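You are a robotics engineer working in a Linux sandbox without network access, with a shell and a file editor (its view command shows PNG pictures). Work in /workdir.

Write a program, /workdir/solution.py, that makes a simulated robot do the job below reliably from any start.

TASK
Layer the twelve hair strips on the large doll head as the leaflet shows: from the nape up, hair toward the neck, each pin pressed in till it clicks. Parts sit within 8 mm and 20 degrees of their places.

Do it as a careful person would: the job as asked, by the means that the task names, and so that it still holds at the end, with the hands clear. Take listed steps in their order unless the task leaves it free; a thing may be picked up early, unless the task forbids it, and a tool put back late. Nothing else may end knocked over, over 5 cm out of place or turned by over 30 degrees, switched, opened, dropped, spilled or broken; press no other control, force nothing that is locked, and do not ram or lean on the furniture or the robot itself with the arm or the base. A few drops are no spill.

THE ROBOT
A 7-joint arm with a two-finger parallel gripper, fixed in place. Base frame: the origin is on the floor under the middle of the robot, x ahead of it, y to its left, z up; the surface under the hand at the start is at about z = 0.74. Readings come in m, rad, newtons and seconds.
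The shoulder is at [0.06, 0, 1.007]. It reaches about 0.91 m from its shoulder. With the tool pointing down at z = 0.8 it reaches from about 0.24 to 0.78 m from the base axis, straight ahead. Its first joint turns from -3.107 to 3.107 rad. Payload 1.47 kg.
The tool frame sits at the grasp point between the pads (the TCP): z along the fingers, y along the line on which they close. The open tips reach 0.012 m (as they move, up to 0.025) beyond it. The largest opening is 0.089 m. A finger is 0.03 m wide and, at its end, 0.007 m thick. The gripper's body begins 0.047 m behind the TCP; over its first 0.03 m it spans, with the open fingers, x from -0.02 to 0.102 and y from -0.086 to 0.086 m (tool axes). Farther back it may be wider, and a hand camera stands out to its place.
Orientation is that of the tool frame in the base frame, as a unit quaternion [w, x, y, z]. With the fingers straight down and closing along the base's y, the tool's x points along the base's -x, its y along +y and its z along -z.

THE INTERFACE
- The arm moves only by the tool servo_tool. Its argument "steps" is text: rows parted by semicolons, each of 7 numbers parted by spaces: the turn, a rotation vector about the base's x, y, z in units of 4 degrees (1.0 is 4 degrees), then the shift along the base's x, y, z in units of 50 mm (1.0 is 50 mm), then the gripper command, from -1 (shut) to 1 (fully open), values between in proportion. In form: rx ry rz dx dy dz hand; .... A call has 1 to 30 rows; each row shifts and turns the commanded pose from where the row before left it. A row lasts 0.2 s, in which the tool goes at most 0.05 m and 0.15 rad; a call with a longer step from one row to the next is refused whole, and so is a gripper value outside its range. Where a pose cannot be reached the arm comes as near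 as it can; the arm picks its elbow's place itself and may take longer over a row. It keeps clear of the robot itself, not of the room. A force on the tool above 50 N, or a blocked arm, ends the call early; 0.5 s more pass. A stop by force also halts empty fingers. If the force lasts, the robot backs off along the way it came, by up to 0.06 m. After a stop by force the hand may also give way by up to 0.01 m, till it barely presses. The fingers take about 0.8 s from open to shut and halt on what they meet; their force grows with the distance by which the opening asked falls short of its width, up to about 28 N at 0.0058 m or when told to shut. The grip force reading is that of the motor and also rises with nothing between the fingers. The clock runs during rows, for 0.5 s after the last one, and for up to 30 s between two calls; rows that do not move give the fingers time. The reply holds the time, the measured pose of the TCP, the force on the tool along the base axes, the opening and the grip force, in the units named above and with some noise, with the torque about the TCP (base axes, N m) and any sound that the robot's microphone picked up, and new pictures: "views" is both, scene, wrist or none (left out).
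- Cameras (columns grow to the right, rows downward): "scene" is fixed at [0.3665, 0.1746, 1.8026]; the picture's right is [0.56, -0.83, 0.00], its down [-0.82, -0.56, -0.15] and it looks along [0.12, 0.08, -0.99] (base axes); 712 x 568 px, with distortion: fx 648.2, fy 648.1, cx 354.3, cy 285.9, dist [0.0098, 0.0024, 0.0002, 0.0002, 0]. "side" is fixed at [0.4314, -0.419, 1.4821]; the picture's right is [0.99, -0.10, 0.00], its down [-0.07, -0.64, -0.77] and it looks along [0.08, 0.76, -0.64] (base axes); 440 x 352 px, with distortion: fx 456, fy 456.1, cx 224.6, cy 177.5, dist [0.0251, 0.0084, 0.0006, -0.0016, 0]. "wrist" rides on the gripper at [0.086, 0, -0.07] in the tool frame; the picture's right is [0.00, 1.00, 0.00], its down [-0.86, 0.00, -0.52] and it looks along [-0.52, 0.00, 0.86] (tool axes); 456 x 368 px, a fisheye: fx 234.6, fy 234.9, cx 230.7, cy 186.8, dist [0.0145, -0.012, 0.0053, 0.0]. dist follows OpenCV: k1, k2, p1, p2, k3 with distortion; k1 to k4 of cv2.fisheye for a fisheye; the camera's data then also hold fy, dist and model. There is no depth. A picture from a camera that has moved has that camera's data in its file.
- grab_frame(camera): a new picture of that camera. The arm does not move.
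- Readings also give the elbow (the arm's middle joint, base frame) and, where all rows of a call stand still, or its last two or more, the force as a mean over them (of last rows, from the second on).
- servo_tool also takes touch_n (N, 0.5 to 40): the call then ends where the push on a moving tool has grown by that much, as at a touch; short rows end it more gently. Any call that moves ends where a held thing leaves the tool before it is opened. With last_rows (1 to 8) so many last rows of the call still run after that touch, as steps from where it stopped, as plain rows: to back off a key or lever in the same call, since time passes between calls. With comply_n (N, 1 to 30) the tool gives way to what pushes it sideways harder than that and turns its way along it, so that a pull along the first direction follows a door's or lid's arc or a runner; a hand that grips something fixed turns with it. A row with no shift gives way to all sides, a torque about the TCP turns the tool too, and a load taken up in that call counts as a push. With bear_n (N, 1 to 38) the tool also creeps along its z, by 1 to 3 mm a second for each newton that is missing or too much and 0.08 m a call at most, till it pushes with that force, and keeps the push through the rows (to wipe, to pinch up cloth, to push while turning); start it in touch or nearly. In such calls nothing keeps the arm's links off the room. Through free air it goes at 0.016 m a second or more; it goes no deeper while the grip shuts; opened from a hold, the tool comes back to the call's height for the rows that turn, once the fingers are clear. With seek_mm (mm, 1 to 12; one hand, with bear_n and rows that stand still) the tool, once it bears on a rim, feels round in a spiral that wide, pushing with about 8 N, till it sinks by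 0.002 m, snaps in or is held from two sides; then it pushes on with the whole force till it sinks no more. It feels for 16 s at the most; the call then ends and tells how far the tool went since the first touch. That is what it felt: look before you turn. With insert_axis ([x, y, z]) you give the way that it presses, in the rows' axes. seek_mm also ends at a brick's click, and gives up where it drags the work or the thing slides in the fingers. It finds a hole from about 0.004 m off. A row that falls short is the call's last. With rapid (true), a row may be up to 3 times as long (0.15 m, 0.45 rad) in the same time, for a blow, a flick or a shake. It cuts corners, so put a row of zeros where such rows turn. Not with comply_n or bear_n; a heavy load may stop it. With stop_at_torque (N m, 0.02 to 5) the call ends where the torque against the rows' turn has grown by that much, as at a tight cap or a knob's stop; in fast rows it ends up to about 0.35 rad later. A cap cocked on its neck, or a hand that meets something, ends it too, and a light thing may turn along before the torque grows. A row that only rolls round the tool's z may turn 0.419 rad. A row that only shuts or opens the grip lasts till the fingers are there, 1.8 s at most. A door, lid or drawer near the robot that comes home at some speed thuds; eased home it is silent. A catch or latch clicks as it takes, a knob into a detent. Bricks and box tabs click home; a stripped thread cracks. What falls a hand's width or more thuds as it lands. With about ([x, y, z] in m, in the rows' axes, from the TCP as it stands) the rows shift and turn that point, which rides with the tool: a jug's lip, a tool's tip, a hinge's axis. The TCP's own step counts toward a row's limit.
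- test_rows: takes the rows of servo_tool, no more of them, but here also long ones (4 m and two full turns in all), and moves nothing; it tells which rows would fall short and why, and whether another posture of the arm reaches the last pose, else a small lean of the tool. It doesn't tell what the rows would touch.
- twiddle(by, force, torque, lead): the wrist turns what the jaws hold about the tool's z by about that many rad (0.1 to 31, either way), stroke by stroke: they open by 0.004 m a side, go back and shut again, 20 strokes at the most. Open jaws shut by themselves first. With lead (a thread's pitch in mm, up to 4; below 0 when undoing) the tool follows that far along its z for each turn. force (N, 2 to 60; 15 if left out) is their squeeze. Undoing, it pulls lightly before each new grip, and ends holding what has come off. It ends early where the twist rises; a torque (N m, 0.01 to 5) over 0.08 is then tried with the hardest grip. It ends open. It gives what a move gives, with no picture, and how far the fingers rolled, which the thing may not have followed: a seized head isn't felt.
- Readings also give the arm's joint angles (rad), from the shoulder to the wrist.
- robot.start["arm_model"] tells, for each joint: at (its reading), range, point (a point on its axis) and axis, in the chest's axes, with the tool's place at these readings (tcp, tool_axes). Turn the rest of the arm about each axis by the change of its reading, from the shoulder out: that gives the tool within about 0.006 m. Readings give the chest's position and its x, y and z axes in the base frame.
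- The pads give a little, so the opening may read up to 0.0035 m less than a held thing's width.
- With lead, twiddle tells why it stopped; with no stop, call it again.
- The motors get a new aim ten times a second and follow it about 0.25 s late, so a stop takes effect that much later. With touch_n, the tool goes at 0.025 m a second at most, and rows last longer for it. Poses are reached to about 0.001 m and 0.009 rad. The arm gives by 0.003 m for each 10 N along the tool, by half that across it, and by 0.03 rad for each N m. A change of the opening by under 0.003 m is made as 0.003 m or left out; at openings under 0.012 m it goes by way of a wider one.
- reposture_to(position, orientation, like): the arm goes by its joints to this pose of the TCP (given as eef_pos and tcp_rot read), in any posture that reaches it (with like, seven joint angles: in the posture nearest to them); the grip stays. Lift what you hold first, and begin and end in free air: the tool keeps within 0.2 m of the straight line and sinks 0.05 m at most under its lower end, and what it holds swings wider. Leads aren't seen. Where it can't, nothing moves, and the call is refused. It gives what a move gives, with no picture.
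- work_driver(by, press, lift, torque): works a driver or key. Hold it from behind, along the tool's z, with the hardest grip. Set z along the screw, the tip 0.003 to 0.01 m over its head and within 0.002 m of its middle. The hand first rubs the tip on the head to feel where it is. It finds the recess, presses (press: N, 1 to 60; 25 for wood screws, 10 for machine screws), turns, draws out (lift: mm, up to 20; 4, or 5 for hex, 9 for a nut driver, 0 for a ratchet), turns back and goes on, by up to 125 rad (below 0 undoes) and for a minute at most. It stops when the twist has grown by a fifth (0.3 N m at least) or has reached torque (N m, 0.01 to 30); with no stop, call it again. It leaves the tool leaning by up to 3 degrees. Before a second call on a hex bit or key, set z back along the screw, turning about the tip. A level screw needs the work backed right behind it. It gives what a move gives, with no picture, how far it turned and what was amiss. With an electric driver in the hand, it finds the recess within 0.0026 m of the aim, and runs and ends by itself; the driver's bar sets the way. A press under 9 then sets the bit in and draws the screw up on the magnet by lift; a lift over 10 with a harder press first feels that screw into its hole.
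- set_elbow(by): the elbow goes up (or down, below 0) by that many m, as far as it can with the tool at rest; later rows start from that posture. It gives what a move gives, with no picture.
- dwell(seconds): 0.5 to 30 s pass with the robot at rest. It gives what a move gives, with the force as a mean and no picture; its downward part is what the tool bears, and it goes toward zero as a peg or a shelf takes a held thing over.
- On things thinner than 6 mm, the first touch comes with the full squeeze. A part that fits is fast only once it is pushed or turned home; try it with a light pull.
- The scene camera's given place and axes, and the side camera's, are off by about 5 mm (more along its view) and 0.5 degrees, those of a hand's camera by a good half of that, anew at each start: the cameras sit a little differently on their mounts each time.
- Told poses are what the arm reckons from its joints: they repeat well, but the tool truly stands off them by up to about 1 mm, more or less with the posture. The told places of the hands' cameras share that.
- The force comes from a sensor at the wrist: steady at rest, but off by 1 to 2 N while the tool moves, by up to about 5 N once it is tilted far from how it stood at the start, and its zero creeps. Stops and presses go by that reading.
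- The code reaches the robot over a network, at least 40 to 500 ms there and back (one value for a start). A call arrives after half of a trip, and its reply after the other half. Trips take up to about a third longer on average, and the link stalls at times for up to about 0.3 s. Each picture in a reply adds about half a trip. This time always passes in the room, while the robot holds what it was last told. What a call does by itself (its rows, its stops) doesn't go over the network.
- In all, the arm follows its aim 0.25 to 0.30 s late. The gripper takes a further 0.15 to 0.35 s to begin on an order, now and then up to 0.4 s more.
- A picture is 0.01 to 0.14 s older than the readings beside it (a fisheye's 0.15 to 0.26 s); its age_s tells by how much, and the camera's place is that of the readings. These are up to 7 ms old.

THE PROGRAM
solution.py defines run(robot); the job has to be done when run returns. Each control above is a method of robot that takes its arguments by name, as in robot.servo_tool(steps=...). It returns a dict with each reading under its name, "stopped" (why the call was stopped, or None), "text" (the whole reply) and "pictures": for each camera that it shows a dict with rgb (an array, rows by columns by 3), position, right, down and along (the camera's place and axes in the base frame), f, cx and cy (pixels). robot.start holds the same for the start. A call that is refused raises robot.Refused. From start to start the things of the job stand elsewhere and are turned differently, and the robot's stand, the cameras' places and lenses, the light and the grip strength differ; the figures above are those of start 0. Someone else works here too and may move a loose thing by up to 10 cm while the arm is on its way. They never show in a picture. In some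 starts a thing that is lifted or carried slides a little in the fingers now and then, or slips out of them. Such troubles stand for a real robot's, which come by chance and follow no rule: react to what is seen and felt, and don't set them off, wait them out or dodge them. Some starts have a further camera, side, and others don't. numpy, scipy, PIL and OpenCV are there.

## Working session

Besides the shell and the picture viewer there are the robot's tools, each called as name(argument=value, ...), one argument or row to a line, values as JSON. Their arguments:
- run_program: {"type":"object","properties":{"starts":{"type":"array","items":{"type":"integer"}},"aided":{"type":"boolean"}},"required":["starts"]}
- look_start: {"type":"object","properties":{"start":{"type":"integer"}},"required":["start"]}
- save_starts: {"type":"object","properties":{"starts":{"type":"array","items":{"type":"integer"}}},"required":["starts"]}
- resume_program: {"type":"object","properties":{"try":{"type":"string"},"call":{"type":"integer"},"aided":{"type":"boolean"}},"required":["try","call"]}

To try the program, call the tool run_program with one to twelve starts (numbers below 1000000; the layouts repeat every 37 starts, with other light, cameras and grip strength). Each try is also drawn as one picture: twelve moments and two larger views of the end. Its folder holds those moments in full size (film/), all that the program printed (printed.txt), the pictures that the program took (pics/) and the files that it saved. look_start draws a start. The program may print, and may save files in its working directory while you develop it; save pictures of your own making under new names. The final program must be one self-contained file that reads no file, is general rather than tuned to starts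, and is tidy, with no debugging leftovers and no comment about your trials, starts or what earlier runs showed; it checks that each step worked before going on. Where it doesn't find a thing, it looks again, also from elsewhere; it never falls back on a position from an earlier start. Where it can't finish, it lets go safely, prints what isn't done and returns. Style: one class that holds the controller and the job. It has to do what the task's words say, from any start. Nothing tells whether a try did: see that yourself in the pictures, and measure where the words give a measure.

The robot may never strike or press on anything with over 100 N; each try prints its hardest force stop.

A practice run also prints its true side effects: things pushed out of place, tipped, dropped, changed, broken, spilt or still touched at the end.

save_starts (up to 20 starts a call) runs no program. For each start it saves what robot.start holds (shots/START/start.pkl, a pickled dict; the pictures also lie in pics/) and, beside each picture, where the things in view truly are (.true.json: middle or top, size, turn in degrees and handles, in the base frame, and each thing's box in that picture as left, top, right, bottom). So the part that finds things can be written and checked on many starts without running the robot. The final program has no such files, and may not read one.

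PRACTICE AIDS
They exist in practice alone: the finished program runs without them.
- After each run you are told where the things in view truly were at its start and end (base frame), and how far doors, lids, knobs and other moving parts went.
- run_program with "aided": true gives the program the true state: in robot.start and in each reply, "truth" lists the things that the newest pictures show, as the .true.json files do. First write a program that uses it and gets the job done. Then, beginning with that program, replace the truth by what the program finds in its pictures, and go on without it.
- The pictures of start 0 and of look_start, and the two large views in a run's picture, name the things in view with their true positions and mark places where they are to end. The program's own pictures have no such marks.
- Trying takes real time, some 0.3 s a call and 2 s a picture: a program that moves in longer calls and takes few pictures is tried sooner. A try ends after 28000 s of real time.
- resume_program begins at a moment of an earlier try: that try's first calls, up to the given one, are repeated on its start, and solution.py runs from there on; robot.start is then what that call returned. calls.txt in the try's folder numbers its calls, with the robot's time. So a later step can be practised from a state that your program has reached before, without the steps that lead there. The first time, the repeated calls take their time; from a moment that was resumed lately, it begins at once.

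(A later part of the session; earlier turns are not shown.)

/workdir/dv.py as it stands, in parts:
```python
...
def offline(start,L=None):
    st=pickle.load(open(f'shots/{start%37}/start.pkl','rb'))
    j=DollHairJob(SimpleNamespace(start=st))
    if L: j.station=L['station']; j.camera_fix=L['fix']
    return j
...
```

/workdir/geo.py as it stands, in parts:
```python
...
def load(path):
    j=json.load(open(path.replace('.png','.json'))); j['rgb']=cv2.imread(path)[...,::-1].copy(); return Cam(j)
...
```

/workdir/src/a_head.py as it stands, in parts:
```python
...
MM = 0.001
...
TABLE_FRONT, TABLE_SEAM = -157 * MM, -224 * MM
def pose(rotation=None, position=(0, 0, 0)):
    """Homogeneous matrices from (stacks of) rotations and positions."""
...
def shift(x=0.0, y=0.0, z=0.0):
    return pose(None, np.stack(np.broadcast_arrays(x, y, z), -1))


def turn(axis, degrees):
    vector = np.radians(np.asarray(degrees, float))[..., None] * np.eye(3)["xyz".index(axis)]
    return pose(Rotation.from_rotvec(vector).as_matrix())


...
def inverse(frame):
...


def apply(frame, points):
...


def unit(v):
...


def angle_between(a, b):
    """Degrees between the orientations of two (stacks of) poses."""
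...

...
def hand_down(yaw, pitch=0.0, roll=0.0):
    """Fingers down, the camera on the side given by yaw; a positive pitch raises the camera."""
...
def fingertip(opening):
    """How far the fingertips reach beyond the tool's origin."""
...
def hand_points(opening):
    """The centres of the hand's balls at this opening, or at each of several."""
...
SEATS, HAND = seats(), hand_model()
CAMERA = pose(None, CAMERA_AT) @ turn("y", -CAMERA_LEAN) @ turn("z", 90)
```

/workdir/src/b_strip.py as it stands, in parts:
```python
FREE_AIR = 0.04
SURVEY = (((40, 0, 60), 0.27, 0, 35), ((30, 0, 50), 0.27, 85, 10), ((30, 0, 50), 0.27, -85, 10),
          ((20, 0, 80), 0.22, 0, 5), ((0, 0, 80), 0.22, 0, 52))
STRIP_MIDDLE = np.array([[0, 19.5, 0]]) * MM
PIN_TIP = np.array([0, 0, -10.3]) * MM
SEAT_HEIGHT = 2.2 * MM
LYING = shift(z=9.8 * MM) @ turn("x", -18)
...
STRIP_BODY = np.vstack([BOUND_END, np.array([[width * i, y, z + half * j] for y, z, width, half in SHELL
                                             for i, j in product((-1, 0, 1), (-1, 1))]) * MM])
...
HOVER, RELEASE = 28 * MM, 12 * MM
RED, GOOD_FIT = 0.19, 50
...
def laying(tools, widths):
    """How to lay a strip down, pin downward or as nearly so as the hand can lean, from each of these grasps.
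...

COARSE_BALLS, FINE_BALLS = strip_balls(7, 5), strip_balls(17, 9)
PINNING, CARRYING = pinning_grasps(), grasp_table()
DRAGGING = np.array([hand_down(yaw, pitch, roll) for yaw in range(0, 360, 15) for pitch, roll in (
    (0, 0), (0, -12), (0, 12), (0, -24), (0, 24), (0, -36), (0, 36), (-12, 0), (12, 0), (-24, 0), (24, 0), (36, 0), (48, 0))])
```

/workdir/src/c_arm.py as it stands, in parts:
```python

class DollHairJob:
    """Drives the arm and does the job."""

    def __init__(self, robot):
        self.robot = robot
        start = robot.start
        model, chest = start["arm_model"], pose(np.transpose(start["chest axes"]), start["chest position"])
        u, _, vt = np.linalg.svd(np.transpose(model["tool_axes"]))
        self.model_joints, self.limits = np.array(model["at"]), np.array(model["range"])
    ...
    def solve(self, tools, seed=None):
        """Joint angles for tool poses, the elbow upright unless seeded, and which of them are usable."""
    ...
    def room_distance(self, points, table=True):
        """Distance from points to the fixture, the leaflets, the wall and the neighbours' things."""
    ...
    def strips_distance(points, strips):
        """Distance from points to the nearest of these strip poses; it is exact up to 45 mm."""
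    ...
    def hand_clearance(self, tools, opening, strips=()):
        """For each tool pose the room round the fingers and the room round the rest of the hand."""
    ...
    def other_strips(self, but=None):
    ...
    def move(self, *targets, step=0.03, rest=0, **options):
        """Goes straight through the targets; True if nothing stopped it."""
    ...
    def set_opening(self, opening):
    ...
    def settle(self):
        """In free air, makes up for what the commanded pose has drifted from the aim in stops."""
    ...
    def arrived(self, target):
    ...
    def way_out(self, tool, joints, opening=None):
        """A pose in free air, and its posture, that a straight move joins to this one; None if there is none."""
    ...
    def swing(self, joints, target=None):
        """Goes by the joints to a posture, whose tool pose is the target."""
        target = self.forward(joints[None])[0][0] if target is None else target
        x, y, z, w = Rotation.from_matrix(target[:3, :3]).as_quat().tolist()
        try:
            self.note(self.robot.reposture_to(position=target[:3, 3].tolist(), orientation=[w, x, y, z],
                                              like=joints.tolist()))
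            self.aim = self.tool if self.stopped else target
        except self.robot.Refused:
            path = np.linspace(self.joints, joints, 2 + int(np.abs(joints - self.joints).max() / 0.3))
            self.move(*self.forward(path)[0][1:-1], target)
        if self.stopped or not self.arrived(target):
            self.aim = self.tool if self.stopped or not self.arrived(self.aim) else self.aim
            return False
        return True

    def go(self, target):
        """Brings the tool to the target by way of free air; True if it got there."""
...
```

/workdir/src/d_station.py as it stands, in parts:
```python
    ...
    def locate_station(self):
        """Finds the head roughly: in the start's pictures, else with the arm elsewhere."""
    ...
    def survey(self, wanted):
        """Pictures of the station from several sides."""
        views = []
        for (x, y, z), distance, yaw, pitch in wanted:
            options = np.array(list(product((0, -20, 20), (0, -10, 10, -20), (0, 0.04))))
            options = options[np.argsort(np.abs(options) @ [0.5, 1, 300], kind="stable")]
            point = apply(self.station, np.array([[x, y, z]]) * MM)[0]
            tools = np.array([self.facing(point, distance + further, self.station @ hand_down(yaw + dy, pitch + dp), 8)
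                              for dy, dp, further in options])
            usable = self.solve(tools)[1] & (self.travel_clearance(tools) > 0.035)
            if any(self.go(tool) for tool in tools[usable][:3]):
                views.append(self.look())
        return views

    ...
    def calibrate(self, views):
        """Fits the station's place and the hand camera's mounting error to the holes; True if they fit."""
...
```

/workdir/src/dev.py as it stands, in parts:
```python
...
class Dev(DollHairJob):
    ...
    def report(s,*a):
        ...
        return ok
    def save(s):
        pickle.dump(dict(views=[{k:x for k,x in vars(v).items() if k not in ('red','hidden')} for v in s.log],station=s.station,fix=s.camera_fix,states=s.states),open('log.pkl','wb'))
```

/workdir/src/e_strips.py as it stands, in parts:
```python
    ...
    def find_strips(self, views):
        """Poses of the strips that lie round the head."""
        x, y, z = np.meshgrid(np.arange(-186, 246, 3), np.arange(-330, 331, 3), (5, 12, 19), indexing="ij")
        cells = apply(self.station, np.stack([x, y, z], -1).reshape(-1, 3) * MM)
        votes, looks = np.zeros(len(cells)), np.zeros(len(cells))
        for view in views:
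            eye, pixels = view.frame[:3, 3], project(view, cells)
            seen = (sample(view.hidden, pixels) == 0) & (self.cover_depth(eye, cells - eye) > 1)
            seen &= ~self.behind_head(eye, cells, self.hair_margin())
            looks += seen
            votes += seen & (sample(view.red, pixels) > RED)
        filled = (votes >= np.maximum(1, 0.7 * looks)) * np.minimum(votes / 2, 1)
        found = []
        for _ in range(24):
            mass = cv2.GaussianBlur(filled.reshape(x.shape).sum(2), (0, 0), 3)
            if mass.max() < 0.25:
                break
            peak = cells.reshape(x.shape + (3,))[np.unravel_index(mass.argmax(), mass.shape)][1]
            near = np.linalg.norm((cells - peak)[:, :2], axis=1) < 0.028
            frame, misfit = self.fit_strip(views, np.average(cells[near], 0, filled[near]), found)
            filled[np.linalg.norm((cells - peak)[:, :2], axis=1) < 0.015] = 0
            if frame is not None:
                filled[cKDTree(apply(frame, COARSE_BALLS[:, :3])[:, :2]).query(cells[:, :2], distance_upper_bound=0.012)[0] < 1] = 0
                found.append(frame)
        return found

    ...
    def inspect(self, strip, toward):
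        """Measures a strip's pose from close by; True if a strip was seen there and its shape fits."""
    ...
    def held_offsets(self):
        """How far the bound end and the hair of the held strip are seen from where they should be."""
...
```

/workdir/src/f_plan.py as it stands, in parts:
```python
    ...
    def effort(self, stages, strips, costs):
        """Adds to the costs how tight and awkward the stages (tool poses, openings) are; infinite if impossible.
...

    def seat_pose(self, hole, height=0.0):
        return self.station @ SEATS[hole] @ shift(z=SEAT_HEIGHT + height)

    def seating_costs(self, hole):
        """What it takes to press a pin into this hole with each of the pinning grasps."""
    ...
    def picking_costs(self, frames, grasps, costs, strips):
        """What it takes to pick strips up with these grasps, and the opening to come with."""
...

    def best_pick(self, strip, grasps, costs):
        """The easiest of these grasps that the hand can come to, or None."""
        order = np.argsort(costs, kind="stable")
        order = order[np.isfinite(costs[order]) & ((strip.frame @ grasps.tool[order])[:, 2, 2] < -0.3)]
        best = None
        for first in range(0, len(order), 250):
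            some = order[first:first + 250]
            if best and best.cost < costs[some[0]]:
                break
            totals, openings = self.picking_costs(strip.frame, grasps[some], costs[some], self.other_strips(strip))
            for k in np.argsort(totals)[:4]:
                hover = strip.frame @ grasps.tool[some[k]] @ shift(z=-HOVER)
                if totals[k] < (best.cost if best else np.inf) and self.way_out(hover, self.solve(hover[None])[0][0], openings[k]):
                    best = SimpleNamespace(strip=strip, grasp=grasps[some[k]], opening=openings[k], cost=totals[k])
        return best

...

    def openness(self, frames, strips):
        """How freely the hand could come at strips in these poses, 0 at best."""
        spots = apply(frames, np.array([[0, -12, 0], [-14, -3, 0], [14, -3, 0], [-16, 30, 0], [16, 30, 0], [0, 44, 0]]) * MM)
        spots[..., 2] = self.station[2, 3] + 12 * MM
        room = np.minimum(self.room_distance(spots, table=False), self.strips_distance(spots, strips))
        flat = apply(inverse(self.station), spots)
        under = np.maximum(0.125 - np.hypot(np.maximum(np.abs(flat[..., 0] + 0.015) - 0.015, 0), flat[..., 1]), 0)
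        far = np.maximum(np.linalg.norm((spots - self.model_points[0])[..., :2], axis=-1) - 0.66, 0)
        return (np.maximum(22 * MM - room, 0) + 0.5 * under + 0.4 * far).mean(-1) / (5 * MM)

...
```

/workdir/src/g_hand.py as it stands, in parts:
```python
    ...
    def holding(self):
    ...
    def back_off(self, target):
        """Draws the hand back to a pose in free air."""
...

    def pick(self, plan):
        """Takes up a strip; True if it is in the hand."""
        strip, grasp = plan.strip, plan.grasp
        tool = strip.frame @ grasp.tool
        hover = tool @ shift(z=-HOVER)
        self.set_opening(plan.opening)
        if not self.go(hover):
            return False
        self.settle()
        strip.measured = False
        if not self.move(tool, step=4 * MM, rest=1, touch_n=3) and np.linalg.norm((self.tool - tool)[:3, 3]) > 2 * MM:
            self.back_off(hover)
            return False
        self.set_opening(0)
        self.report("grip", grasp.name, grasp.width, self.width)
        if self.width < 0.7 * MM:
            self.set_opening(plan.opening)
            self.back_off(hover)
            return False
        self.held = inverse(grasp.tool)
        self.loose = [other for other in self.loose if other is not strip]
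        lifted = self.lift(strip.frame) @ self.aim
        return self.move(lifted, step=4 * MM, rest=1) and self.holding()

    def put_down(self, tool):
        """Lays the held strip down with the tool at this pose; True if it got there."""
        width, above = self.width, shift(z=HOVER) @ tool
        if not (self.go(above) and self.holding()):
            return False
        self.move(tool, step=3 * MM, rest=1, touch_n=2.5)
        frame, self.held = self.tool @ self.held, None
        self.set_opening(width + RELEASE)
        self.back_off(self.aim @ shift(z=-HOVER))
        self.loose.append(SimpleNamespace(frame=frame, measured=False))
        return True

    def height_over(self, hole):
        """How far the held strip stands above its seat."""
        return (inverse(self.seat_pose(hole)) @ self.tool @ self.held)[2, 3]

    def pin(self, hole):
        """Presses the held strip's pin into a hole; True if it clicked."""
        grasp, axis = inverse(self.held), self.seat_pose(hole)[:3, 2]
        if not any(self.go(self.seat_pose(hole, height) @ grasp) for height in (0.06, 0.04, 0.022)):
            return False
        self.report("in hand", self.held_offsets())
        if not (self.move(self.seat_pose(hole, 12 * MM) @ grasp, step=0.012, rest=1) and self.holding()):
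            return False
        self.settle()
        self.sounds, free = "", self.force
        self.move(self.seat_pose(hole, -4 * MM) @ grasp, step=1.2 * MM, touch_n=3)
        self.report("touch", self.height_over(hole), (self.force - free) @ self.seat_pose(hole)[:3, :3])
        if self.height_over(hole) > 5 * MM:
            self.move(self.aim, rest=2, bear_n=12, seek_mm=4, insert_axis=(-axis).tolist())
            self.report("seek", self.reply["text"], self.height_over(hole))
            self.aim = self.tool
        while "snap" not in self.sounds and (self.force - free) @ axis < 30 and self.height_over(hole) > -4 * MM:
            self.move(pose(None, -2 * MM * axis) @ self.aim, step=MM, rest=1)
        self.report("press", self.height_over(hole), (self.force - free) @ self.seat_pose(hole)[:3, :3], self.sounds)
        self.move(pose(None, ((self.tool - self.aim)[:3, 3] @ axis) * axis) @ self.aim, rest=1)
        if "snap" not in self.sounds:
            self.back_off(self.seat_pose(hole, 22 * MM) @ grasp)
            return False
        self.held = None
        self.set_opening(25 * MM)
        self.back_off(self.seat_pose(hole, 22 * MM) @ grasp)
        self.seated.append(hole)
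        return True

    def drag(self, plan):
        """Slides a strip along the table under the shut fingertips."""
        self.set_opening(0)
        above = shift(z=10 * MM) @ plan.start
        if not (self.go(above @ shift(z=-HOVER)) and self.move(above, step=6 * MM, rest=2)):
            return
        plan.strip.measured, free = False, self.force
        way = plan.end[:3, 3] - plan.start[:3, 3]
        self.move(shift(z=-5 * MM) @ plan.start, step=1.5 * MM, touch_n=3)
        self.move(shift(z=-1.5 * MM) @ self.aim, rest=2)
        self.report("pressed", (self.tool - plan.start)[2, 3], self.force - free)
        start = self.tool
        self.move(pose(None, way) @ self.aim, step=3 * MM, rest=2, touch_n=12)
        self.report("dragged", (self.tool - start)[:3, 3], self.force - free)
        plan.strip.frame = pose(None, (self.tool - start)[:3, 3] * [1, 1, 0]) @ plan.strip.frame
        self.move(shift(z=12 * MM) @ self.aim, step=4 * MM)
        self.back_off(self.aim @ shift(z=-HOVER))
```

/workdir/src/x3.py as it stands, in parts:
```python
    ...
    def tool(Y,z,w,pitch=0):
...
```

```bash
cd /workdir && python - <<'E'
p='src/f_plan.py'; s=open(p).read()
s=s[:s.index("    def openness")]+'''    def crampedness(self, frames, strips):
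        """How hard it is for the hand to come at strips in these poses, 0 at best."""
        spots = apply(frames, np.array([[0, -10, 0], [-13, -3, 0], [13, -3, 0], [-15, 30, 0], [15, 30, 0], [0, 44, 0]]) * MM)
        spots[..., 2] = self.station[2, 3] + 12 * MM
        room = np.minimum(self.room_distance(spots, table=False), self.strips_distance(spots, strips) + 8 * MM)
        x, y, _ = np.moveaxis(apply(inverse(self.station), spots), -1, 0)
        under = np.maximum(0.115 - np.hypot(x - np.clip(x, -0.03, 0), y), 0)
        brink = np.maximum(TABLE_FRONT + 30 * MM - x, 0)
        far = np.maximum(np.linalg.norm((spots - self.model_points[0])[..., :2], axis=-1) - 0.68, 0)
        tight = (np.maximum(20 * MM - room, 0) + 0.7 * under + brink + 0.4 * far) / (5 * MM)
        return tight @ np.array([2, 2, 2, 1, 1, 1]) / 9

    def push_starts(self, strip):
        """Poses of the shut hand beside a strip, level directions in which it would push it, and their costs."""
        body, centre = apply(strip.frame, STRIP_BODY), apply(strip.frame, STRIP_CENTRE)[0]
        yaw, lean, side, offset, level = np.array(list(product(
            range(0, 360, 15), range(len(PUSH_LEANS)), (0, 90, 180, 270), (-18, -9, 0, 9, 18), (1.5, 15.5)))).T
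        pitch, roll = PUSH_LEANS[lean.astype(int)].T
        heading = pose(None, [*centre[:2], self.station[2, 3]]) @ turn("z", yaw + side)
        ways, tools = heading[:, :3, 0], heading @ shift(y=offset * MM) @ turn("z", -side) @ hand_down(0, pitch, roll)
        tools = tools @ shift(z=-fingertip(0))
        tools[:, 2, 3] += self.station[2, 3] + level * MM - apply(tools, FINGERTIPS)[..., 2].min(1)
        touch, near = (finger_travel(tools, ways, body, margin).min(1) for margin in (0, 3.5 * MM))
        useful = np.isfinite(touch) & (touch - np.nan_to_num(near) < 20 * MM)
        tools, ways = pose(None, ways[useful] * near[useful, None]) @ tools[useful], ways[useful]
        costs = (np.hypot(pitch, roll) / 40) ** 2 + 0.6 * (side % 180 == 0) + 0.3 * (level > 2) + np.abs(offset) / 40
        others, tips = self.other_strips(strip), apply(tools, FINGERTIPS)
        room = np.minimum(self.room_distance(tips), self.strips_distance(tips, others)).min(1)
        keep = (room > 1.4 * MM) & (room < 3 * MM) & ((level[useful] < 2) | (self.room_distance(tips).min(1) < 3 * MM))
        tools, ways, costs = tools[keep], ways[keep], costs[useful][keep]
        keep = self.hand_clearance(tools, 0, others)[1] > 4 * MM
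        return tools[keep], ways[keep], costs[keep]

    def best_push(self, strip):
        """How to push a strip to where the hand has more room: the tool poses at the start and the end, or None."""
        tools, ways, costs = self.push_starts(strip)
        costs = costs + self.chance.random(len(costs)) * (0.1 + strip.failures)
        some = np.argsort(costs + self.chance.random(len(costs)))[:1500]
        tools, ways, costs, others = tools[some], ways[some], costs[some], self.other_strips(strip)

        def room(points, table):
            return np.minimum(self.room_distance(points, table), self.strips_distance(points, others)).min(-1)

        frames, options = np.tile(strip.frame, (len(tools), 1, 1)), []
        least = min(room(apply(strip.frame, STRIP_BODY[2::2]), False), 0) - 3 * MM
        before, alive = self.crampedness(strip.frame, others), np.arange(len(tools))
        for length in np.arange(1, 19) * 5 * MM:
            ends = pose(None, ways[alive] * length) @ tools[alive]
            frames = pushed(pushed(frames, ends, ways[alive]), ends, ways[alive])
            free = (room(apply(frames, STRIP_BODY[2::2]), False) > least) & (room(apply(ends, FINGERTIPS), True) > 1.4 * MM)
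            alive, frames, ends = alive[free], frames[free], ends[free]
            moved = np.linalg.norm(apply(frames, STRIP_BODY[::9]) - apply(strip.frame, STRIP_BODY[::9]), axis=-1).max(1)
            totals = costs[alive] / 2 + self.crampedness(frames, others) - before + 8 * length
            options += zip(totals[moved > 12 * MM], alive[moved > 12 * MM], ends[moved > 12 * MM])
        options.sort(key=lambda option: option[0])
        for first in range(0, min(len(options), 2400), 200):
            totals, which, ends = map(np.array, zip(*options[first:first + 200]))
            starts = tools[which]
            stages = [starts, (starts + ends) / 2, starts @ shift(z=-HOVER), ends @ shift(z=-HOVER), ends]
            totals += self.effort([(shift(z=2 * MM) @ stage, 0) for stage in stages], others, np.zeros(len(totals))) / 2
            for k in np.argsort(totals)[:min(4, np.isfinite(totals).sum())]:
                if self.can_come_to(starts[k] @ shift(z=-HOVER), MM):
                    return SimpleNamespace(strip=strip, start=starts[k], end=ends[k], cost=totals[k])
        return None
'''
s=s.replace("self.way_out(hover, self.solve(hover[None])[0][0], openings[k])","self.can_come_to(hover, openings[k])")
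s=s.replace('''    def seat_pose(''','''    def can_come_to(self, tool, opening):
        return self.way_out(tool, self.solve(tool[None])[0][0], opening) is not None

    def seat_pose(''')
open(p,'w').write(s)
p='src/b_strip.py'; s=open(p).read()
s=s[:s.index("DRAGGING =")]
s=s.replace("PIN_TIP = ","STRIP_CENTRE = np.array([[0, 14, 5]]) * MM\nPIN_TIP = ",1)
s=s.replace('''COARSE_BALLS, FINE_BALLS =''','''def finger_travel(tools, ways, points, margin=0.0):
    """How far the shut fingers of each tool pose go along its way till they meet each point; infinite if they miss it."""
    local = apply(inverse(tools), points)
    way = (ways[:, None] @ tools[:, :3, :3]) + 1e-9
    low = (local - [15 * MM + margin, 7.5 * MM + margin, fingertip(0) - 1.2 * MM + margin]) / way
    high = (local + [15 * MM + margin, 7.5 * MM + margin, 20 * MM]) / way
    enter, leave = np.minimum(low, high).max(-1), np.maximum(low, high).min(-1)
    return np.where(enter < leave, enter, np.inf)


def pushed(frames, tools, ways):
    """Where strips slide and turn to as the deepest of their points gives way to the shut fingers."""
    points, centres = apply(frames, STRIP_BODY), apply(frames, STRIP_CENTRE)[:, 0]
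    travel = finger_travel(tools, ways, points)
    travel[travel < -12 * MM] = np.inf
    contact = points[np.arange(len(points)), travel.argmin(1)]
    step, arm = ways * np.maximum(-travel.min(1), 0)[:, None], (contact - centres) * [1, 1, 0]
    angle = np.cross(arm, step)[:, 2] / ((17 * MM) ** 2 + (arm ** 2).sum(1))
    return pose(None, contact + step) @ turn("z", np.degrees(angle)) @ pose(None, -contact) @ frames


FINGERTIPS = np.array(list(product((-15, -5, 5, 15), (-7.5, 7.5), [fingertip(0) / MM]))) * MM
PUSH_LEANS = np.array([(0, 0), (42, 0)] + [(a * i, a * j) for a in (-28, -14, 14, 28) for i, j in ((1, 0), (0, 1))]
                      + [(0, -42), (0, 42)])
COARSE_BALLS, FINE_BALLS =''')
open(p,'w').write(s)
p='src/g_hand.py'; s=open(p).read()
s=s[:s.index("    def drag")]+'''    def push(self, plan):
        """Pushes a strip along with the shut fingers, their tips just clear of what they felt under them."""
        hover, way = plan.start @ shift(z=-HOVER), pose(None, (plan.end - plan.start)[:3, 3])
        self.set_opening(0)
        if not self.go(hover):
            return False
        self.settle()
        plan.strip.measured = False
        if self.move(shift(z=3 * MM) @ plan.start, step=4 * MM, touch_n=4):
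            self.move(shift(z=-4 * MM) @ plan.start, step=MM, touch_n=3)
        height = (self.tool - plan.start)[2, 3]
        self.report("push down", height)
        done = height < 4 * MM
        if done:
            self.aim = self.tool
            start = shift(z=max(height, -2.5 * MM) + 1.2 * MM) @ plan.start
            self.move(start)
            self.move(way @ start, step=4 * MM, rest=1, touch_n=6)
            self.report("pushed", (self.tool - start)[:3, 3], self.force)
            plan.strip.frame = pose(None, 0.7 * (self.tool - start)[:3, 3] * [1, 1, 0]) @ plan.strip.frame
            self.move(pose(None, -2 * MM * unit(way[:3, 3])) @ self.aim)
        self.back_off(self.aim @ shift(z=-HOVER))
        return done
'''
open(p,'w').write(s)
p='src/c_arm.py'; s=open(p).read()
s=s.replace("        self.held = None\n","        self.held = None\n        self.chance = np.random.default_rng(0)\n",1)
s=s.replace('''        if self.stopped or not self.arrived(target):
            self.aim = self.tool if self.stopped or not self.arrived(self.aim) else self.aim
            return False
        return True
''','''        if not self.stopped and np.linalg.norm((self.tool - target)[:3, 3]) < 0.03 and angle_between(self.tool, target) < 8:
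            self.settle()
        if self.stopped or not self.arrived(target):
            self.aim = self.tool
            return False
        return True
''')
open(p,'w').write(s)
p='src/a_head.py'; s=open(p).read()
s=s[:s.index("SURVEY = ")]+'''# Pictures of the station: the point looked at (mm), the distance, and the hand's yaw and pitch.
SURVEY = (((0, 0, 80), 0.22, 0, 52), ((-40, 170, 10), 0.22, 70, 10), ((150, 150, 10), 0.24, 30, 20),
          ((30, 0, 50), 0.26, 85, 10), ((20, 0, 80), 0.2, 0, 5), ((30, 0, 50), 0.26, -85, 10),
          ((150, -160, 10), 0.24, -30, 20), ((-40, -180, 10), 0.22, -70, 10))
'''
open(p,'w').write(s)
p='src/d_station.py'; s=open(p).read()
s=s.replace('''        views = []
        for (x, y, z), distance''','''        views = []
        self.set_opening(0)
        for (x, y, z), distance''')
open(p,'w').write(s)
p='src/e_strips.py'; s=open(p).read()
s=s.replace("            if frame is not None:\n                filled[cK","            if misfit < 3 * GOOD_FIT:\n                filled[cK")
open(p,'w').write(s)
E
./mk.sh; cat > t21.py <<'E'
from dv import *
import time
lay=pickle.load(open('lay.pkl','rb'))
cases=[(4,8),(6,0),(6,5),(10,4),(16,9),(18,0),(18,4),(18,11),(20,4),(24,4),(26,0),(28,1),(28,7),(30,6),(30,7),(34,1),(36,0),(36,1)]
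for s,n in cases:
    j=offline(s); j.station=lay[s]['station']; j.loose=[SimpleNamespace(frame=f,failures=0) for f in lay[s]['strips']]; st=j.loose[n]; j.loose=[st]; j.seated=list(range(9))
    t=time.time(); p=j.best_push(st); F=inverse(j.station)@st.frame; t=time.time()-t; out=''
    if p:
        f=st.frame[None]; way=(p.end-p.start)[:3,3]; L=np.linalg.norm(way)
        for d in np.arange(1,L/0.005+0.5)*0.005: e=(pose(None,way/L*d)@p.start)[None]; f=pushed(pushed(f,e,way[None]/L),e,way[None]/L)
        G=inverse(j.station)@f[0]; st.frame=f[0]; q=j.best_pick(st,CARRYING,CARRYING.cost)
        out='lean %.0f %.0f z%.0f'%(np.degrees(np.arcsin(p.start[2,0])),np.degrees(np.arcsin(p.start[2,1])),(apply(p.start,FINGERTIPS)[:,2].min()-0.74)*1e3),(way@j.station[:3,:3]*1e3).round()[:2].tolist(),'%.1f'%p.cost,(apply(G,STRIP_MIDDLE)[0]*1e3).round()[:2].tolist(),'%.0f'%np.degrees(np.arctan2(G[1,1],G[0,1])),q and '%s %d %.1f'%(q.grasp.name,q.grasp.skew,q.cost)
    print(s,n,(apply(F,STRIP_MIDDLE)[0]*1e3).round(),'hair %.0f'%np.degrees(np.arctan2(F[1,1],F[0,1])),*out,'%.1fs'%t,flush=True)
E
OMP_NUM_THREADS=1 python t21.py
```

```text
4 8 [  20. -185.    9.] hair 153 lean 0 0 z15 [-8.0, -29.0] -1.1 [15.0, -208.0] 171 length 0 2.4 3.7s
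6 0 [ 44. 193.  10.] hair -63 lean 0 0 z15 [15.0, 26.0] -0.6 [50.0, 209.0] -34 length 0 3.2 4.2s
6 5 [56. 85.  4.] hair -51 lean 0 0 z15 [74.0, -43.0] -2.2 [129.0, 51.0] -32 end 0 0.1 5.0s
10 4 [-31.  93.   4.] hair -179 lean -28 0 z1 [-90.0, 0.0] -1.5 [-117.0, 93.0] 179 hair 0 1.7 3.2s
16 9 [ 197. -193.    4.] hair -159 lean 0 28 z15 [-87.0, -23.0] -6.2 [117.0, -226.0] -125 end 0 0.1 3.6s
18 0 [134. 211.   4.] hair -59 lean 0 -42 z1 [-77.0, -21.0] -3.5 [59.0, 198.0] -88 end 0 0.2 3.4s
18 4 [12. 93.  8.] hair 143 lean -28 0 z1 [29.0, 8.0] 0.1 [36.0, 97.0] 133 None 3.6s
18 11 [180. -86.   8.] hair -104 lean 0 -14 z15 [-90.0, 0.0] -4.7 [85.0, -78.0] 168 length 0 3.3 3.8s
20 4 [ 3. 90.  8.] hair 148 lean -28 0 z1 [58.0, -16.0] -1.7 [48.0, 87.0] -178 length 0 6.3 3.2s
24 4 [  18. -100.   10.] hair -149 lean -14 0 z1 [53.0, 14.0] -0.6 [60.0, -95.0] -172 length 0 6.3 4.2s
26 0 [ 57. -80.   4.] hair 31 lean -14 0 z1 [68.0, 18.0] -2.2 [121.0, -71.0] 13 end 0 0.1 3.3s
28 1 [61. 88.  4.] hair -150 lean -14 0 z15 [74.0, -43.0] -1.6 [117.0, 73.0] 159 end 0 0.1 3.8s
28 7 [-55.  86.  11.] hair 161 lean -14 0 z1 [-75.0, 0.0] -1.9 [-122.0, 73.0] -164 length 0 12.9 2.1s
30 6 [67. 88.  4.] hair -20 lean 0 0 z15 [68.0, -18.0] -1.7 [126.0, 64.0] -45 end 0 0.1 3.9s
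30 7 [93. 17.  4.] hair -66 lean -14 0 z1 [42.0, -42.0] -2.2 [137.0, -17.0] -47 end 0 0.1 4.4s
34 1 [  2. 192.   8.] hair -138 lean 0 0 z15 [-8.0, 29.0] -0.5 [2.0, 210.0] -165 length 0 2.0 3.3s
36 0 [-53.  83.   4.] hair -162 lean -28 0 z1 [-90.0, 0.0] -1.9 [-123.0, 104.0] 130 end 0 1.1 2.9s
36 1 [77. 87.  8.] hair 102 lean 0 -28 z1 [53.0, -14.0] -1.2 [121.0, 64.0] 68 length 0 2.8 4.6sTraceback (most recent call last):
  File "<stdin>", line 143, in <module>
ValueError: substring not found
```

```bash
cd /workdir && python - <<'E'
p='src/b_strip.py'; s=open(p).read()
a=s.index("SURVEY = "); b=s.index("STRIP_MIDDLE =")
s=s[:a]+'''# Pictures of the station: the point looked at (mm), the distance, and the hand's yaw and pitch.
SURVEY = (((0, 0, 80), 0.22, 0, 52), ((-40, 170, 10), 0.22, 70, 10), ((150, 150, 10), 0.24, 30, 20),
          ((30, 0, 50), 0.26, 85, 10), ((20, 0, 80), 0.2, 0, 5), ((30, 0, 50), 0.26, -85, 10),
          ((150, -160, 10), 0.24, -30, 20), ((-40, -180, 10), 0.22, -70, 10))
'''+s[b:]
open(p,'w').write(s)
p='src/d_station.py'; s=open(p).read()
s=s.replace('''        views = []
        for (x, y, z), distance''','''        views = []
        self.set_opening(0)
        for (x, y, z), distance''')
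open(p,'w').write(s)
p='src/e_strips.py'; s=open(p).read()
s=s.replace("            if frame is not None:\n                filled[cK","            if misfit < 3 * GOOD_FIT:\n                filled[cK")
open(p,'w').write(s)
p='src/f_plan.py'; s=open(p).read()
a=s.index("    def best_pick"); b=s.index("    def crampedness")
s=s[:a]+'''    def best_pick(self, strip, grasps, costs, limit):
        """The easiest of these grasps that the hand can come to, or None if none costs less than the limit."""
        others, tools = self.other_strips(strip), strip.frame @ grasps.tool
        costs = costs + strip.failures * self.chance.random(len(costs))
        order = np.flatnonzero((costs < limit) & (tools[:, 2, 2] < -0.3))
        tips = apply(tools[order], hand_points(grasps.width[order] + 6 * MM)[:, TIP_CORNERS])
        order = order[self.room_distance(tips).min(1) > 1.2 * MM]
        order, best = order[np.argsort(costs[order], kind="stable")], None
        for some in np.split(order, range(200, len(order), 200)):
            if not len(some) or limit < costs[some[0]]:
                break
            totals, openings = self.picking_costs(strip.frame, grasps[some], costs[some], others)
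            for k in np.argsort(totals)[:4]:
                if totals[k] < limit and self.can_come_to(tools[some[k]] @ shift(z=-HOVER), openings[k]):
                    limit = totals[k]
                    best = SimpleNamespace(strip=strip, start=tools[some[k]], grasp=grasps[some[k]], opening=openings[k],
                                           cost=totals[k])
        return best

    def free_places(self):
        """Level frames on the table at which a strip could lie, and how near each comes to other things."""
        if self.places is None:
            x, y, yaw = np.array(list(product(range(-120, 215, 15), range(-195, 226, 15), range(0, 360, 30)))).T
            places = self.station @ shift(x * MM, y * MM) @ turn("z", yaw) @ shift(y=-19 * MM)
            body = apply(places @ LYING, STRIP_BODY[[0, 2, 5, 10, 13, -1, -6, -13, -18, -31, -36]])
            body[..., 2] = self.station[2, 3] + 12 * MM
            flat = apply(inverse(self.station), body)
            room = np.minimum(self.room_distance(body, table=False), flat[..., 0] - TABLE_FRONT - 20 * MM)
            room = np.minimum(room, flat[..., 1] - TABLE_SEAM - 8 * MM).min(1)
            places, room = places[room > 8 * MM], room[room > 8 * MM]
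            self.places = places, np.maximum(30 * MM - room, 0) / (10 * MM) + self.crampedness(places @ LYING, ())
        places, costs = self.places
        room = self.strips_distance(apply(places @ LYING, STRIP_BODY[::4]), self.other_strips()).min(1)
        costs = np.where(room > 12 * MM, costs + np.maximum(35 * MM - room, 0) / (10 * MM), np.inf)
        order = np.argsort(costs)[:np.isfinite(costs).sum()]
        return places[order], costs[order]

    def best_puts(self, hole):
        """Tool poses at which to let go of the held strip, first those from which it can be taken for this hole."""
        places, costs = self.free_places()
        others, opening = self.other_strips(), self.width + RELEASE
        tools = places @ laying(inverse(self.held)[None], np.array([self.width]))[0]
        pinning, totals = self.seating_costs(hole).argmin(), np.full(len(places), np.inf)
        for some in np.split(np.arange(len(places)), range(250, len(places), 250)):
            if not len(some) or totals.min() < costs[some[0]] + 0.5:
                break
            totals[some] = self.effort([(tools[some], opening), (tools[some] @ shift(z=-HOVER), opening),
                                        (shift(z=HOVER) @ tools[some], opening)], others, costs[some])
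            some = some[np.isfinite(totals[some])]
            again = self.picking_costs(places[some] @ LYING, PINNING[np.full(len(some), pinning)], np.zeros(len(some)), others)
            totals[some] += np.minimum(again[0], 10)
        return tools[np.argsort(totals)[:np.isfinite(totals).sum()]]

'''+s[b:]
s=s.replace('''            alive, frames, ends = alive[free]''','''            free &= apply(inverse(self.station) @ frames, STRIP_BODY)[..., 0].min(1) > front
            alive, frames, ends = alive[free]''')
s=s.replace('''        before, alive = self''','''        front = min(apply(inverse(self.station) @ strip.frame, STRIP_BODY)[:, 0].min() - MM, TABLE_FRONT + 18 * MM)
        per_metre = np.where(apply(tools, FINGERTIPS)[..., 2].min(1) > self.station[2, 3] + 8 * MM, 25, 8)
        before, alive = self''').replace("- before + 8 * length","- before + per_metre[alive] * length")
s=s.replace("return SimpleNamespace(strip=strip, start=starts[k], end=ends[k], cost=totals[k])","return SimpleNamespace(strip=strip, start=starts[k], end=ends[k], grasp=None, cost=totals[k])")
open(p,'w').write(s)
p='src/a_head.py'; s=open(p).read()
s=s.replace("CAMERA = pose(","TIP_CORNERS = np.flatnonzero((np.abs(HAND[:, 0]) == 15 * MM) & (HAND[:, 2] == 0))\nCAMERA = pose(")
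open(p,'w').write(s)
p='src/g_hand.py'; s=open(p).read()
a=s.index("    def put_down"); b=s.index("    def height_over")
s=s[:a]+'''    def put_down(self, hole):
        """Lays the held strip on a free part of the table; True if it got there."""
        for tool in self.best_puts(hole)[:40:5]:
            if not self.holding():
                break
            if self.go(shift(z=HOVER) @ tool) and self.holding():
                self.move(shift(z=8 * MM) @ tool, step=4 * MM, touch_n=5) and self.move(tool, step=2 * MM, touch_n=3)
                frame, self.held = self.tool @ self.held, None
                self.report("put", frame, (self.tool - tool)[2, 3])
                self.set_opening(self.width + RELEASE)
                self.back_off(self.aim @ shift(z=-HOVER))
                self.loose.append(SimpleNamespace(frame=frame, measured=False, failures=0))
                return True
        return False

'''+s[b:]
s=s.replace('''        if not self.move(tool, step=4 * MM, rest=1, touch_n=3) and np.linalg.norm((self.tool - tool)[:3, 3]) > 2 * MM:
            self.back_off(hover)''','''        if not self.feel_to(tool):
            self.report("pick blocked", (inverse(tool) @ self.tool)[:3, 3], self.force)
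            self.back_off(hover)''')
s=s.replace('''    def pick(self''','''    def feel_to(self, target, step=4 * MM):
        """Goes gently to a pose; True unless something holds the hand up short of it."""
        for _ in range(2):
            if self.move(target, step=step, rest=1, touch_n=3.5) or np.linalg.norm((self.tool - target)[:3, 3]) < 1.5 * MM:
                return True
            step /= 2
        return False

    def pick(self''',1)
s=s.replace('''        self.sounds, free = "", self.force''','''        self.report("in hand near", self.held_offsets())
        self.sounds, free = "", self.force''')
s=s.replace('''self.report("seek", self.reply["text"], self.height_over(hole))''','''self.report("seek", self.height_over(hole), [l for l in self.reply["text"].splitlines() if "since" in l])''')
s=s.replace("        if not any(self.go(self.seat_pose(hole, height) @ grasp) for height in (0.06, 0.04, 0.022)):","        overs = np.array([self.seat_pose(hole, height) @ grasp for height in (0.06, 0.04, 0.022)])\n        if not any(self.holding() and self.go(over) for over in overs[self.solve(overs)[1]]):")
open(p,'w').write(s)
E
cat > src/h_job.py <<'E'

    # ---------------------------------------------------------------- the job

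    def search(self, views=None):
        """Looks over the station afresh for the strips that are still loose."""
        known, self.loose = self.loose, []
        for frame in self.find_strips(views or self.survey(SURVEY)):
            failures = [old.failures for old in known if np.linalg.norm((old.frame - frame)[:3, 3]) < 0.02]
            self.loose.append(SimpleNamespace(frame=frame, measured=False, failures=max(failures, default=0)))
        self.report("search", len(self.loose), len(self.seated))

    def choose(self, hole, strips):
        """What to do next with one of these strips: take it for the hole, carry it to a free place, or push it."""
        seating = self.seating_costs(hole)
        plans = [self.best_pick(strip, PINNING, seating, seating.min() + 3) for strip in strips if strip.failures < 3]
        if any(plans):
            return min(filter(None, plans), key=lambda plan: plan.cost + 2 * plan.strip.failures - plan.strip.measured)
        for strip in sorted(strips, key=lambda s: self.crampedness(s.frame, self.other_strips(s)) + 3 * s.failures):
            plan = None if strip.failures % 3 == 2 else self.best_pick(strip, CARRYING, CARRYING.cost, 7 + strip.failures)
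            plan = plan or self.best_push(strip) or self.best_pick(strip, CARRYING, CARRYING.cost, 99)
            if plan:
                return plan
        return None

    def step(self, hole):
        """Brings one strip nearer to being pinned; False if the map of the strips can't be trusted any more."""
        plan = self.choose(hole, self.loose)
        if plan is None:
            return False
        strip = plan.strip
        if not strip.measured:
            if not self.inspect(strip, plan.start):
                strip.failures += 1
                return False
            plan = self.choose(hole, [strip])
        if plan is None:
            strip.failures += 1
            return True
        self.report_plan(hole, plan)
        if plan.grasp is None:
            strip.failures += 1 if strip.failures % 3 == 2 or not self.push(plan) else 0
            return True
        if not self.pick(plan):
            strip.failures += 1
        elif plan.grasp.name == "pinning" and self.pin(hole):
            return True
        if self.holding() and not self.put_down(hole) and self.holding():
            raise Stuck("a strip could not be laid down")
        lost, self.held = self.held is not None, None
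        return not lost

    def work(self):
        if not self.locate_station():
            raise Stuck("the doll head was not found")
        self.tag = "survey"
        views = self.survey(SURVEY)
        self.tag = ""
        if not self.calibrate(views):
            raise Stuck("the holes in the doll head could not be measured")
        self.report("station", self.station[:3, 3].round(4).tolist(), np.degrees(np.arctan2(self.station[1, 0], self.station[0, 0])).round(2).item().__str__())
        self.search(views)
        for _ in range(45):
            if len(self.seated) == len(SEATS):
                return
            if not self.step(len(self.seated)):
                self.search()
        raise Stuck("the tries ran out")
E
python - <<'E'
p='/workdir/src/h_job.py'; s=open(p).read()
s=s.replace('''            strip.failures += 1 if strip.failures % 3 == 2 or not self.push(plan) else 0
''','''            strip.failures += not self.push(plan) or strip.failures % 3 == 2
''')
open(p,'w').write(s)
p='/workdir/src/c_arm.py'; s=open(p).read()
s=s.replace('''class DollHairJob:''','''Stuck = TimeoutError


class DollHairJob:''')
open(p,'w').write(s)
p='/workdir/src/dev.py'; s=open(p).read()
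s=s.replace('''    def save(s):''','''    def report_plan(s,k,p):
        F=inverse(s.station)@p.strip.frame; g=p.grasp
        at='at %s hair %.0f tilt %.0f fails %d'%((apply(F,STRIP_MIDDLE)[0]*1e3).round().astype(int).tolist(),np.degrees(np.arctan2(F[1,1],F[0,1])),np.degrees(np.arccos(F[2,2])),p.strip.failures)
        hand='hand %.0f,%.0f cost %.1f'%(np.degrees(np.arcsin(p.start[2,0])),np.degrees(np.arcsin(p.start[2,1])),p.cost)
        if g is None: s.report('PUSH',at,hand,'z%.0f'%((apply(p.start,FINGERTIPS)[:,2].min()-0.74)*1e3),((p.end-p.start)[:2,3]@s.station[:2,:2]*1e3).round().tolist())
        elif g.name=='pinning': s.report('PIN',k,at,hand,'lean %.0f'%np.degrees(np.arctan2(-g.tool[1,2],-g.tool[2,2])))
        else: s.report('CARRY',at,hand,g.name,'skew %d'%g.skew)
        s.states.append(dict(call=s.calls-1,loose=[dict(vars(x)) for x in s.loose],seated=list(s.seated),plan=p.start))
    def save(s):''')
open(p,'w').write(s)
E
cd /workdir; cat > src/x6.py <<'E'

def run(robot):
    j=Dev(robot)
    try:
        j.work()
    except Stuck as e: print(e)
    finally:
        print('seated',len(j.seated),'cpu %.0f'%time.process_time())
        try: j.survey(SURVEY[4:5])
        finally: j.save()
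E
./mk.sh src/dev.py src/x6.py; cat > t16.py <<'E'
from dv import *
import time
lay=pickle.load(open('lay.pkl','rb'))
for s in map(int,sys.argv[1:]):
    j=offline(s); j.report=lambda *a:None; j.station=lay[s]['station']; j.loose=[SimpleNamespace(frame=f,failures=0,measured=False) for f in lay[s]['strips']]; out=[]
    for n in range(40):
        k=len(j.seated)
        if k==12: break
        t0=time.time(); p=j.choose(k,j.loose)
        if p is None: out.append('NONE'); break
        st=p.strip; tilt=np.degrees(np.arccos(st.frame[2,2]))
        if p.grasp is None:
            f=st.frame[None]; way=(p.end-p.start)[:3,3]; L=np.linalg.norm(way)
            for d in np.arange(1,L/0.005+0.5)*0.005: e=(pose(None,way/L*d)@p.start)[None]; f=pushed(pushed(f,e,way[None]/L),e,way[None]/L)
            st.frame=f[0]; out.append('push%.0f(%.1fs)'%(tilt,time.time()-t0)); continue
        j.loose=[x for x in j.loose if x is not st]
        if p.grasp.name=='pinning': j.seated.append(k); out.append('%d:%.0f'%(k,np.degrees(np.arctan2(-p.grasp.tool[1,2],-p.grasp.tool[2,2])))); continue
        j.held=inverse(p.grasp.tool); j.width=p.grasp.width; t1=time.time(); T=j.best_puts(k)
        if not len(T): out.append('NOPUT'); break
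        F=T[0]@j.held; j.held=None; t2=np.degrees(np.arccos(F[2,2]))
        c=apply(F,STRIP_MIDDLE)[0]; yaw=np.degrees(np.arctan2(-F[0,1],F[1,1])); base=shift(c[0],c[1],0.74)@turn('z',yaw)@shift(y=-0.019)
        if t2<25: fr=base@LYING
        else:
            R=turn('y',-74.5*np.sign(F[2,0]))@turn('x',6); R=shift(z=-apply(R,STRIP_BODY)[:,2].min())@R; fr=base@R
        j.loose.append(SimpleNamespace(frame=fr,failures=0,measured=False))
        out.append('[%.0f>%.0f %s%d c%.1f %.1fs+%.1fs]'%(tilt,t2,p.grasp.name,p.grasp.skew,p.cost,t1-t0,time.time()-t1))
    print('L%d'%s,' '.join(out),flush=True)
E
OMP_NUM_THREADS=1 python t16.py 1 18 & OMP_NUM_THREADS=1 python t16.py 28 4; wait
```

```text
L1 0:0 1:7 2:7 3:-7 4:-7 5:7 push47(5.6s) [47>13 length0 c2.4 0.9s+1.0s] 6:0 [18>9 end14 c4.7 0.7s+1.1s] 7:0 [18>9 end14 c4.7 1.0s+1.0s] 8:0 [18>9 hair14 c4.8 1.4s+1.1s] 9:14 push60(4.7s) [60>12 length0 c2.7 1.0s+0.7s] 10:7 [18>9 end0 c1.2 1.0s+0.8s] 11:7
L28 0:0 1:7 2:7 3:0 4:7 5:14 6:21 [47>12 length0 c2.8 1.0s+1.3s] 7:0 [18>9 end0 c1.7 1.0s+1.2s] 8:0 push18(4.7s) 9:7 push18(3.8s) [18>9 end0 c0.4 1.2s+1.5s] 10:0 push171(3.2s) push171(4.2s) push171(4.7s) push171(5.1s) push171(3.8s) push171(3.4s) push171(3.6s) push171(3.2s) push171(4.2s) push171(3.9s) push171(4.5s) push171(4.5s) push171(3.7s) push171(3.5s) push171(3.1s) push171(3.3s) push171(2.9s) push171(3.5s) push171(3.4s) push171(4.2s) push171(3.3s) push171(3.2s) push171(4.6s) push171(4.4s)
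L4 0:0 1:7 2:7 3:0 4:0 5:0 6:-7 [48>12 length0 c2.9 1.0s+1.2s] 7:0 push53(4.5s) [53>9 length0 c2.4 1.3s+1.1s] 8:0 [18>9 end14 c4.9 1.0s+1.6s] 9:0 [18>9 end0 c1.1 1.3s+1.1s] 10:0 push18(4.0s) 11:-7
L18 0:0 1:7 2:14 3:7 4:-14 [47>12 length0 c3.2 1.6s+1.5s] [18>9 end0 c0.2 1.5s+0.7s] 5:0 [18>9 end0 c0.3 1.2s+0.7s] 6:0 [47>9 length0 c3.5 1.0s+0.8s] 7:0 push47(4.7s) push47(5.3s) push47(4.8s) push47(4.9s) push47(4.9s) push47(5.2s) push47(5.2s) push47(5.1s) push47(5.3s) push47(5.7s) push47(5.3s) push47(6.7s) push47(5.7s) push47(5.0s) push47(5.0s) push47(6.1s) push47(5.5s) push47(5.5s) push47(5.8s) push47(6.2s) push47(5.7s) push47(5.0s) push47(4.5s) push47(4.9s) push47(4.0s) push47(4.4s) push47(4.3s) push47(4.5s)
```

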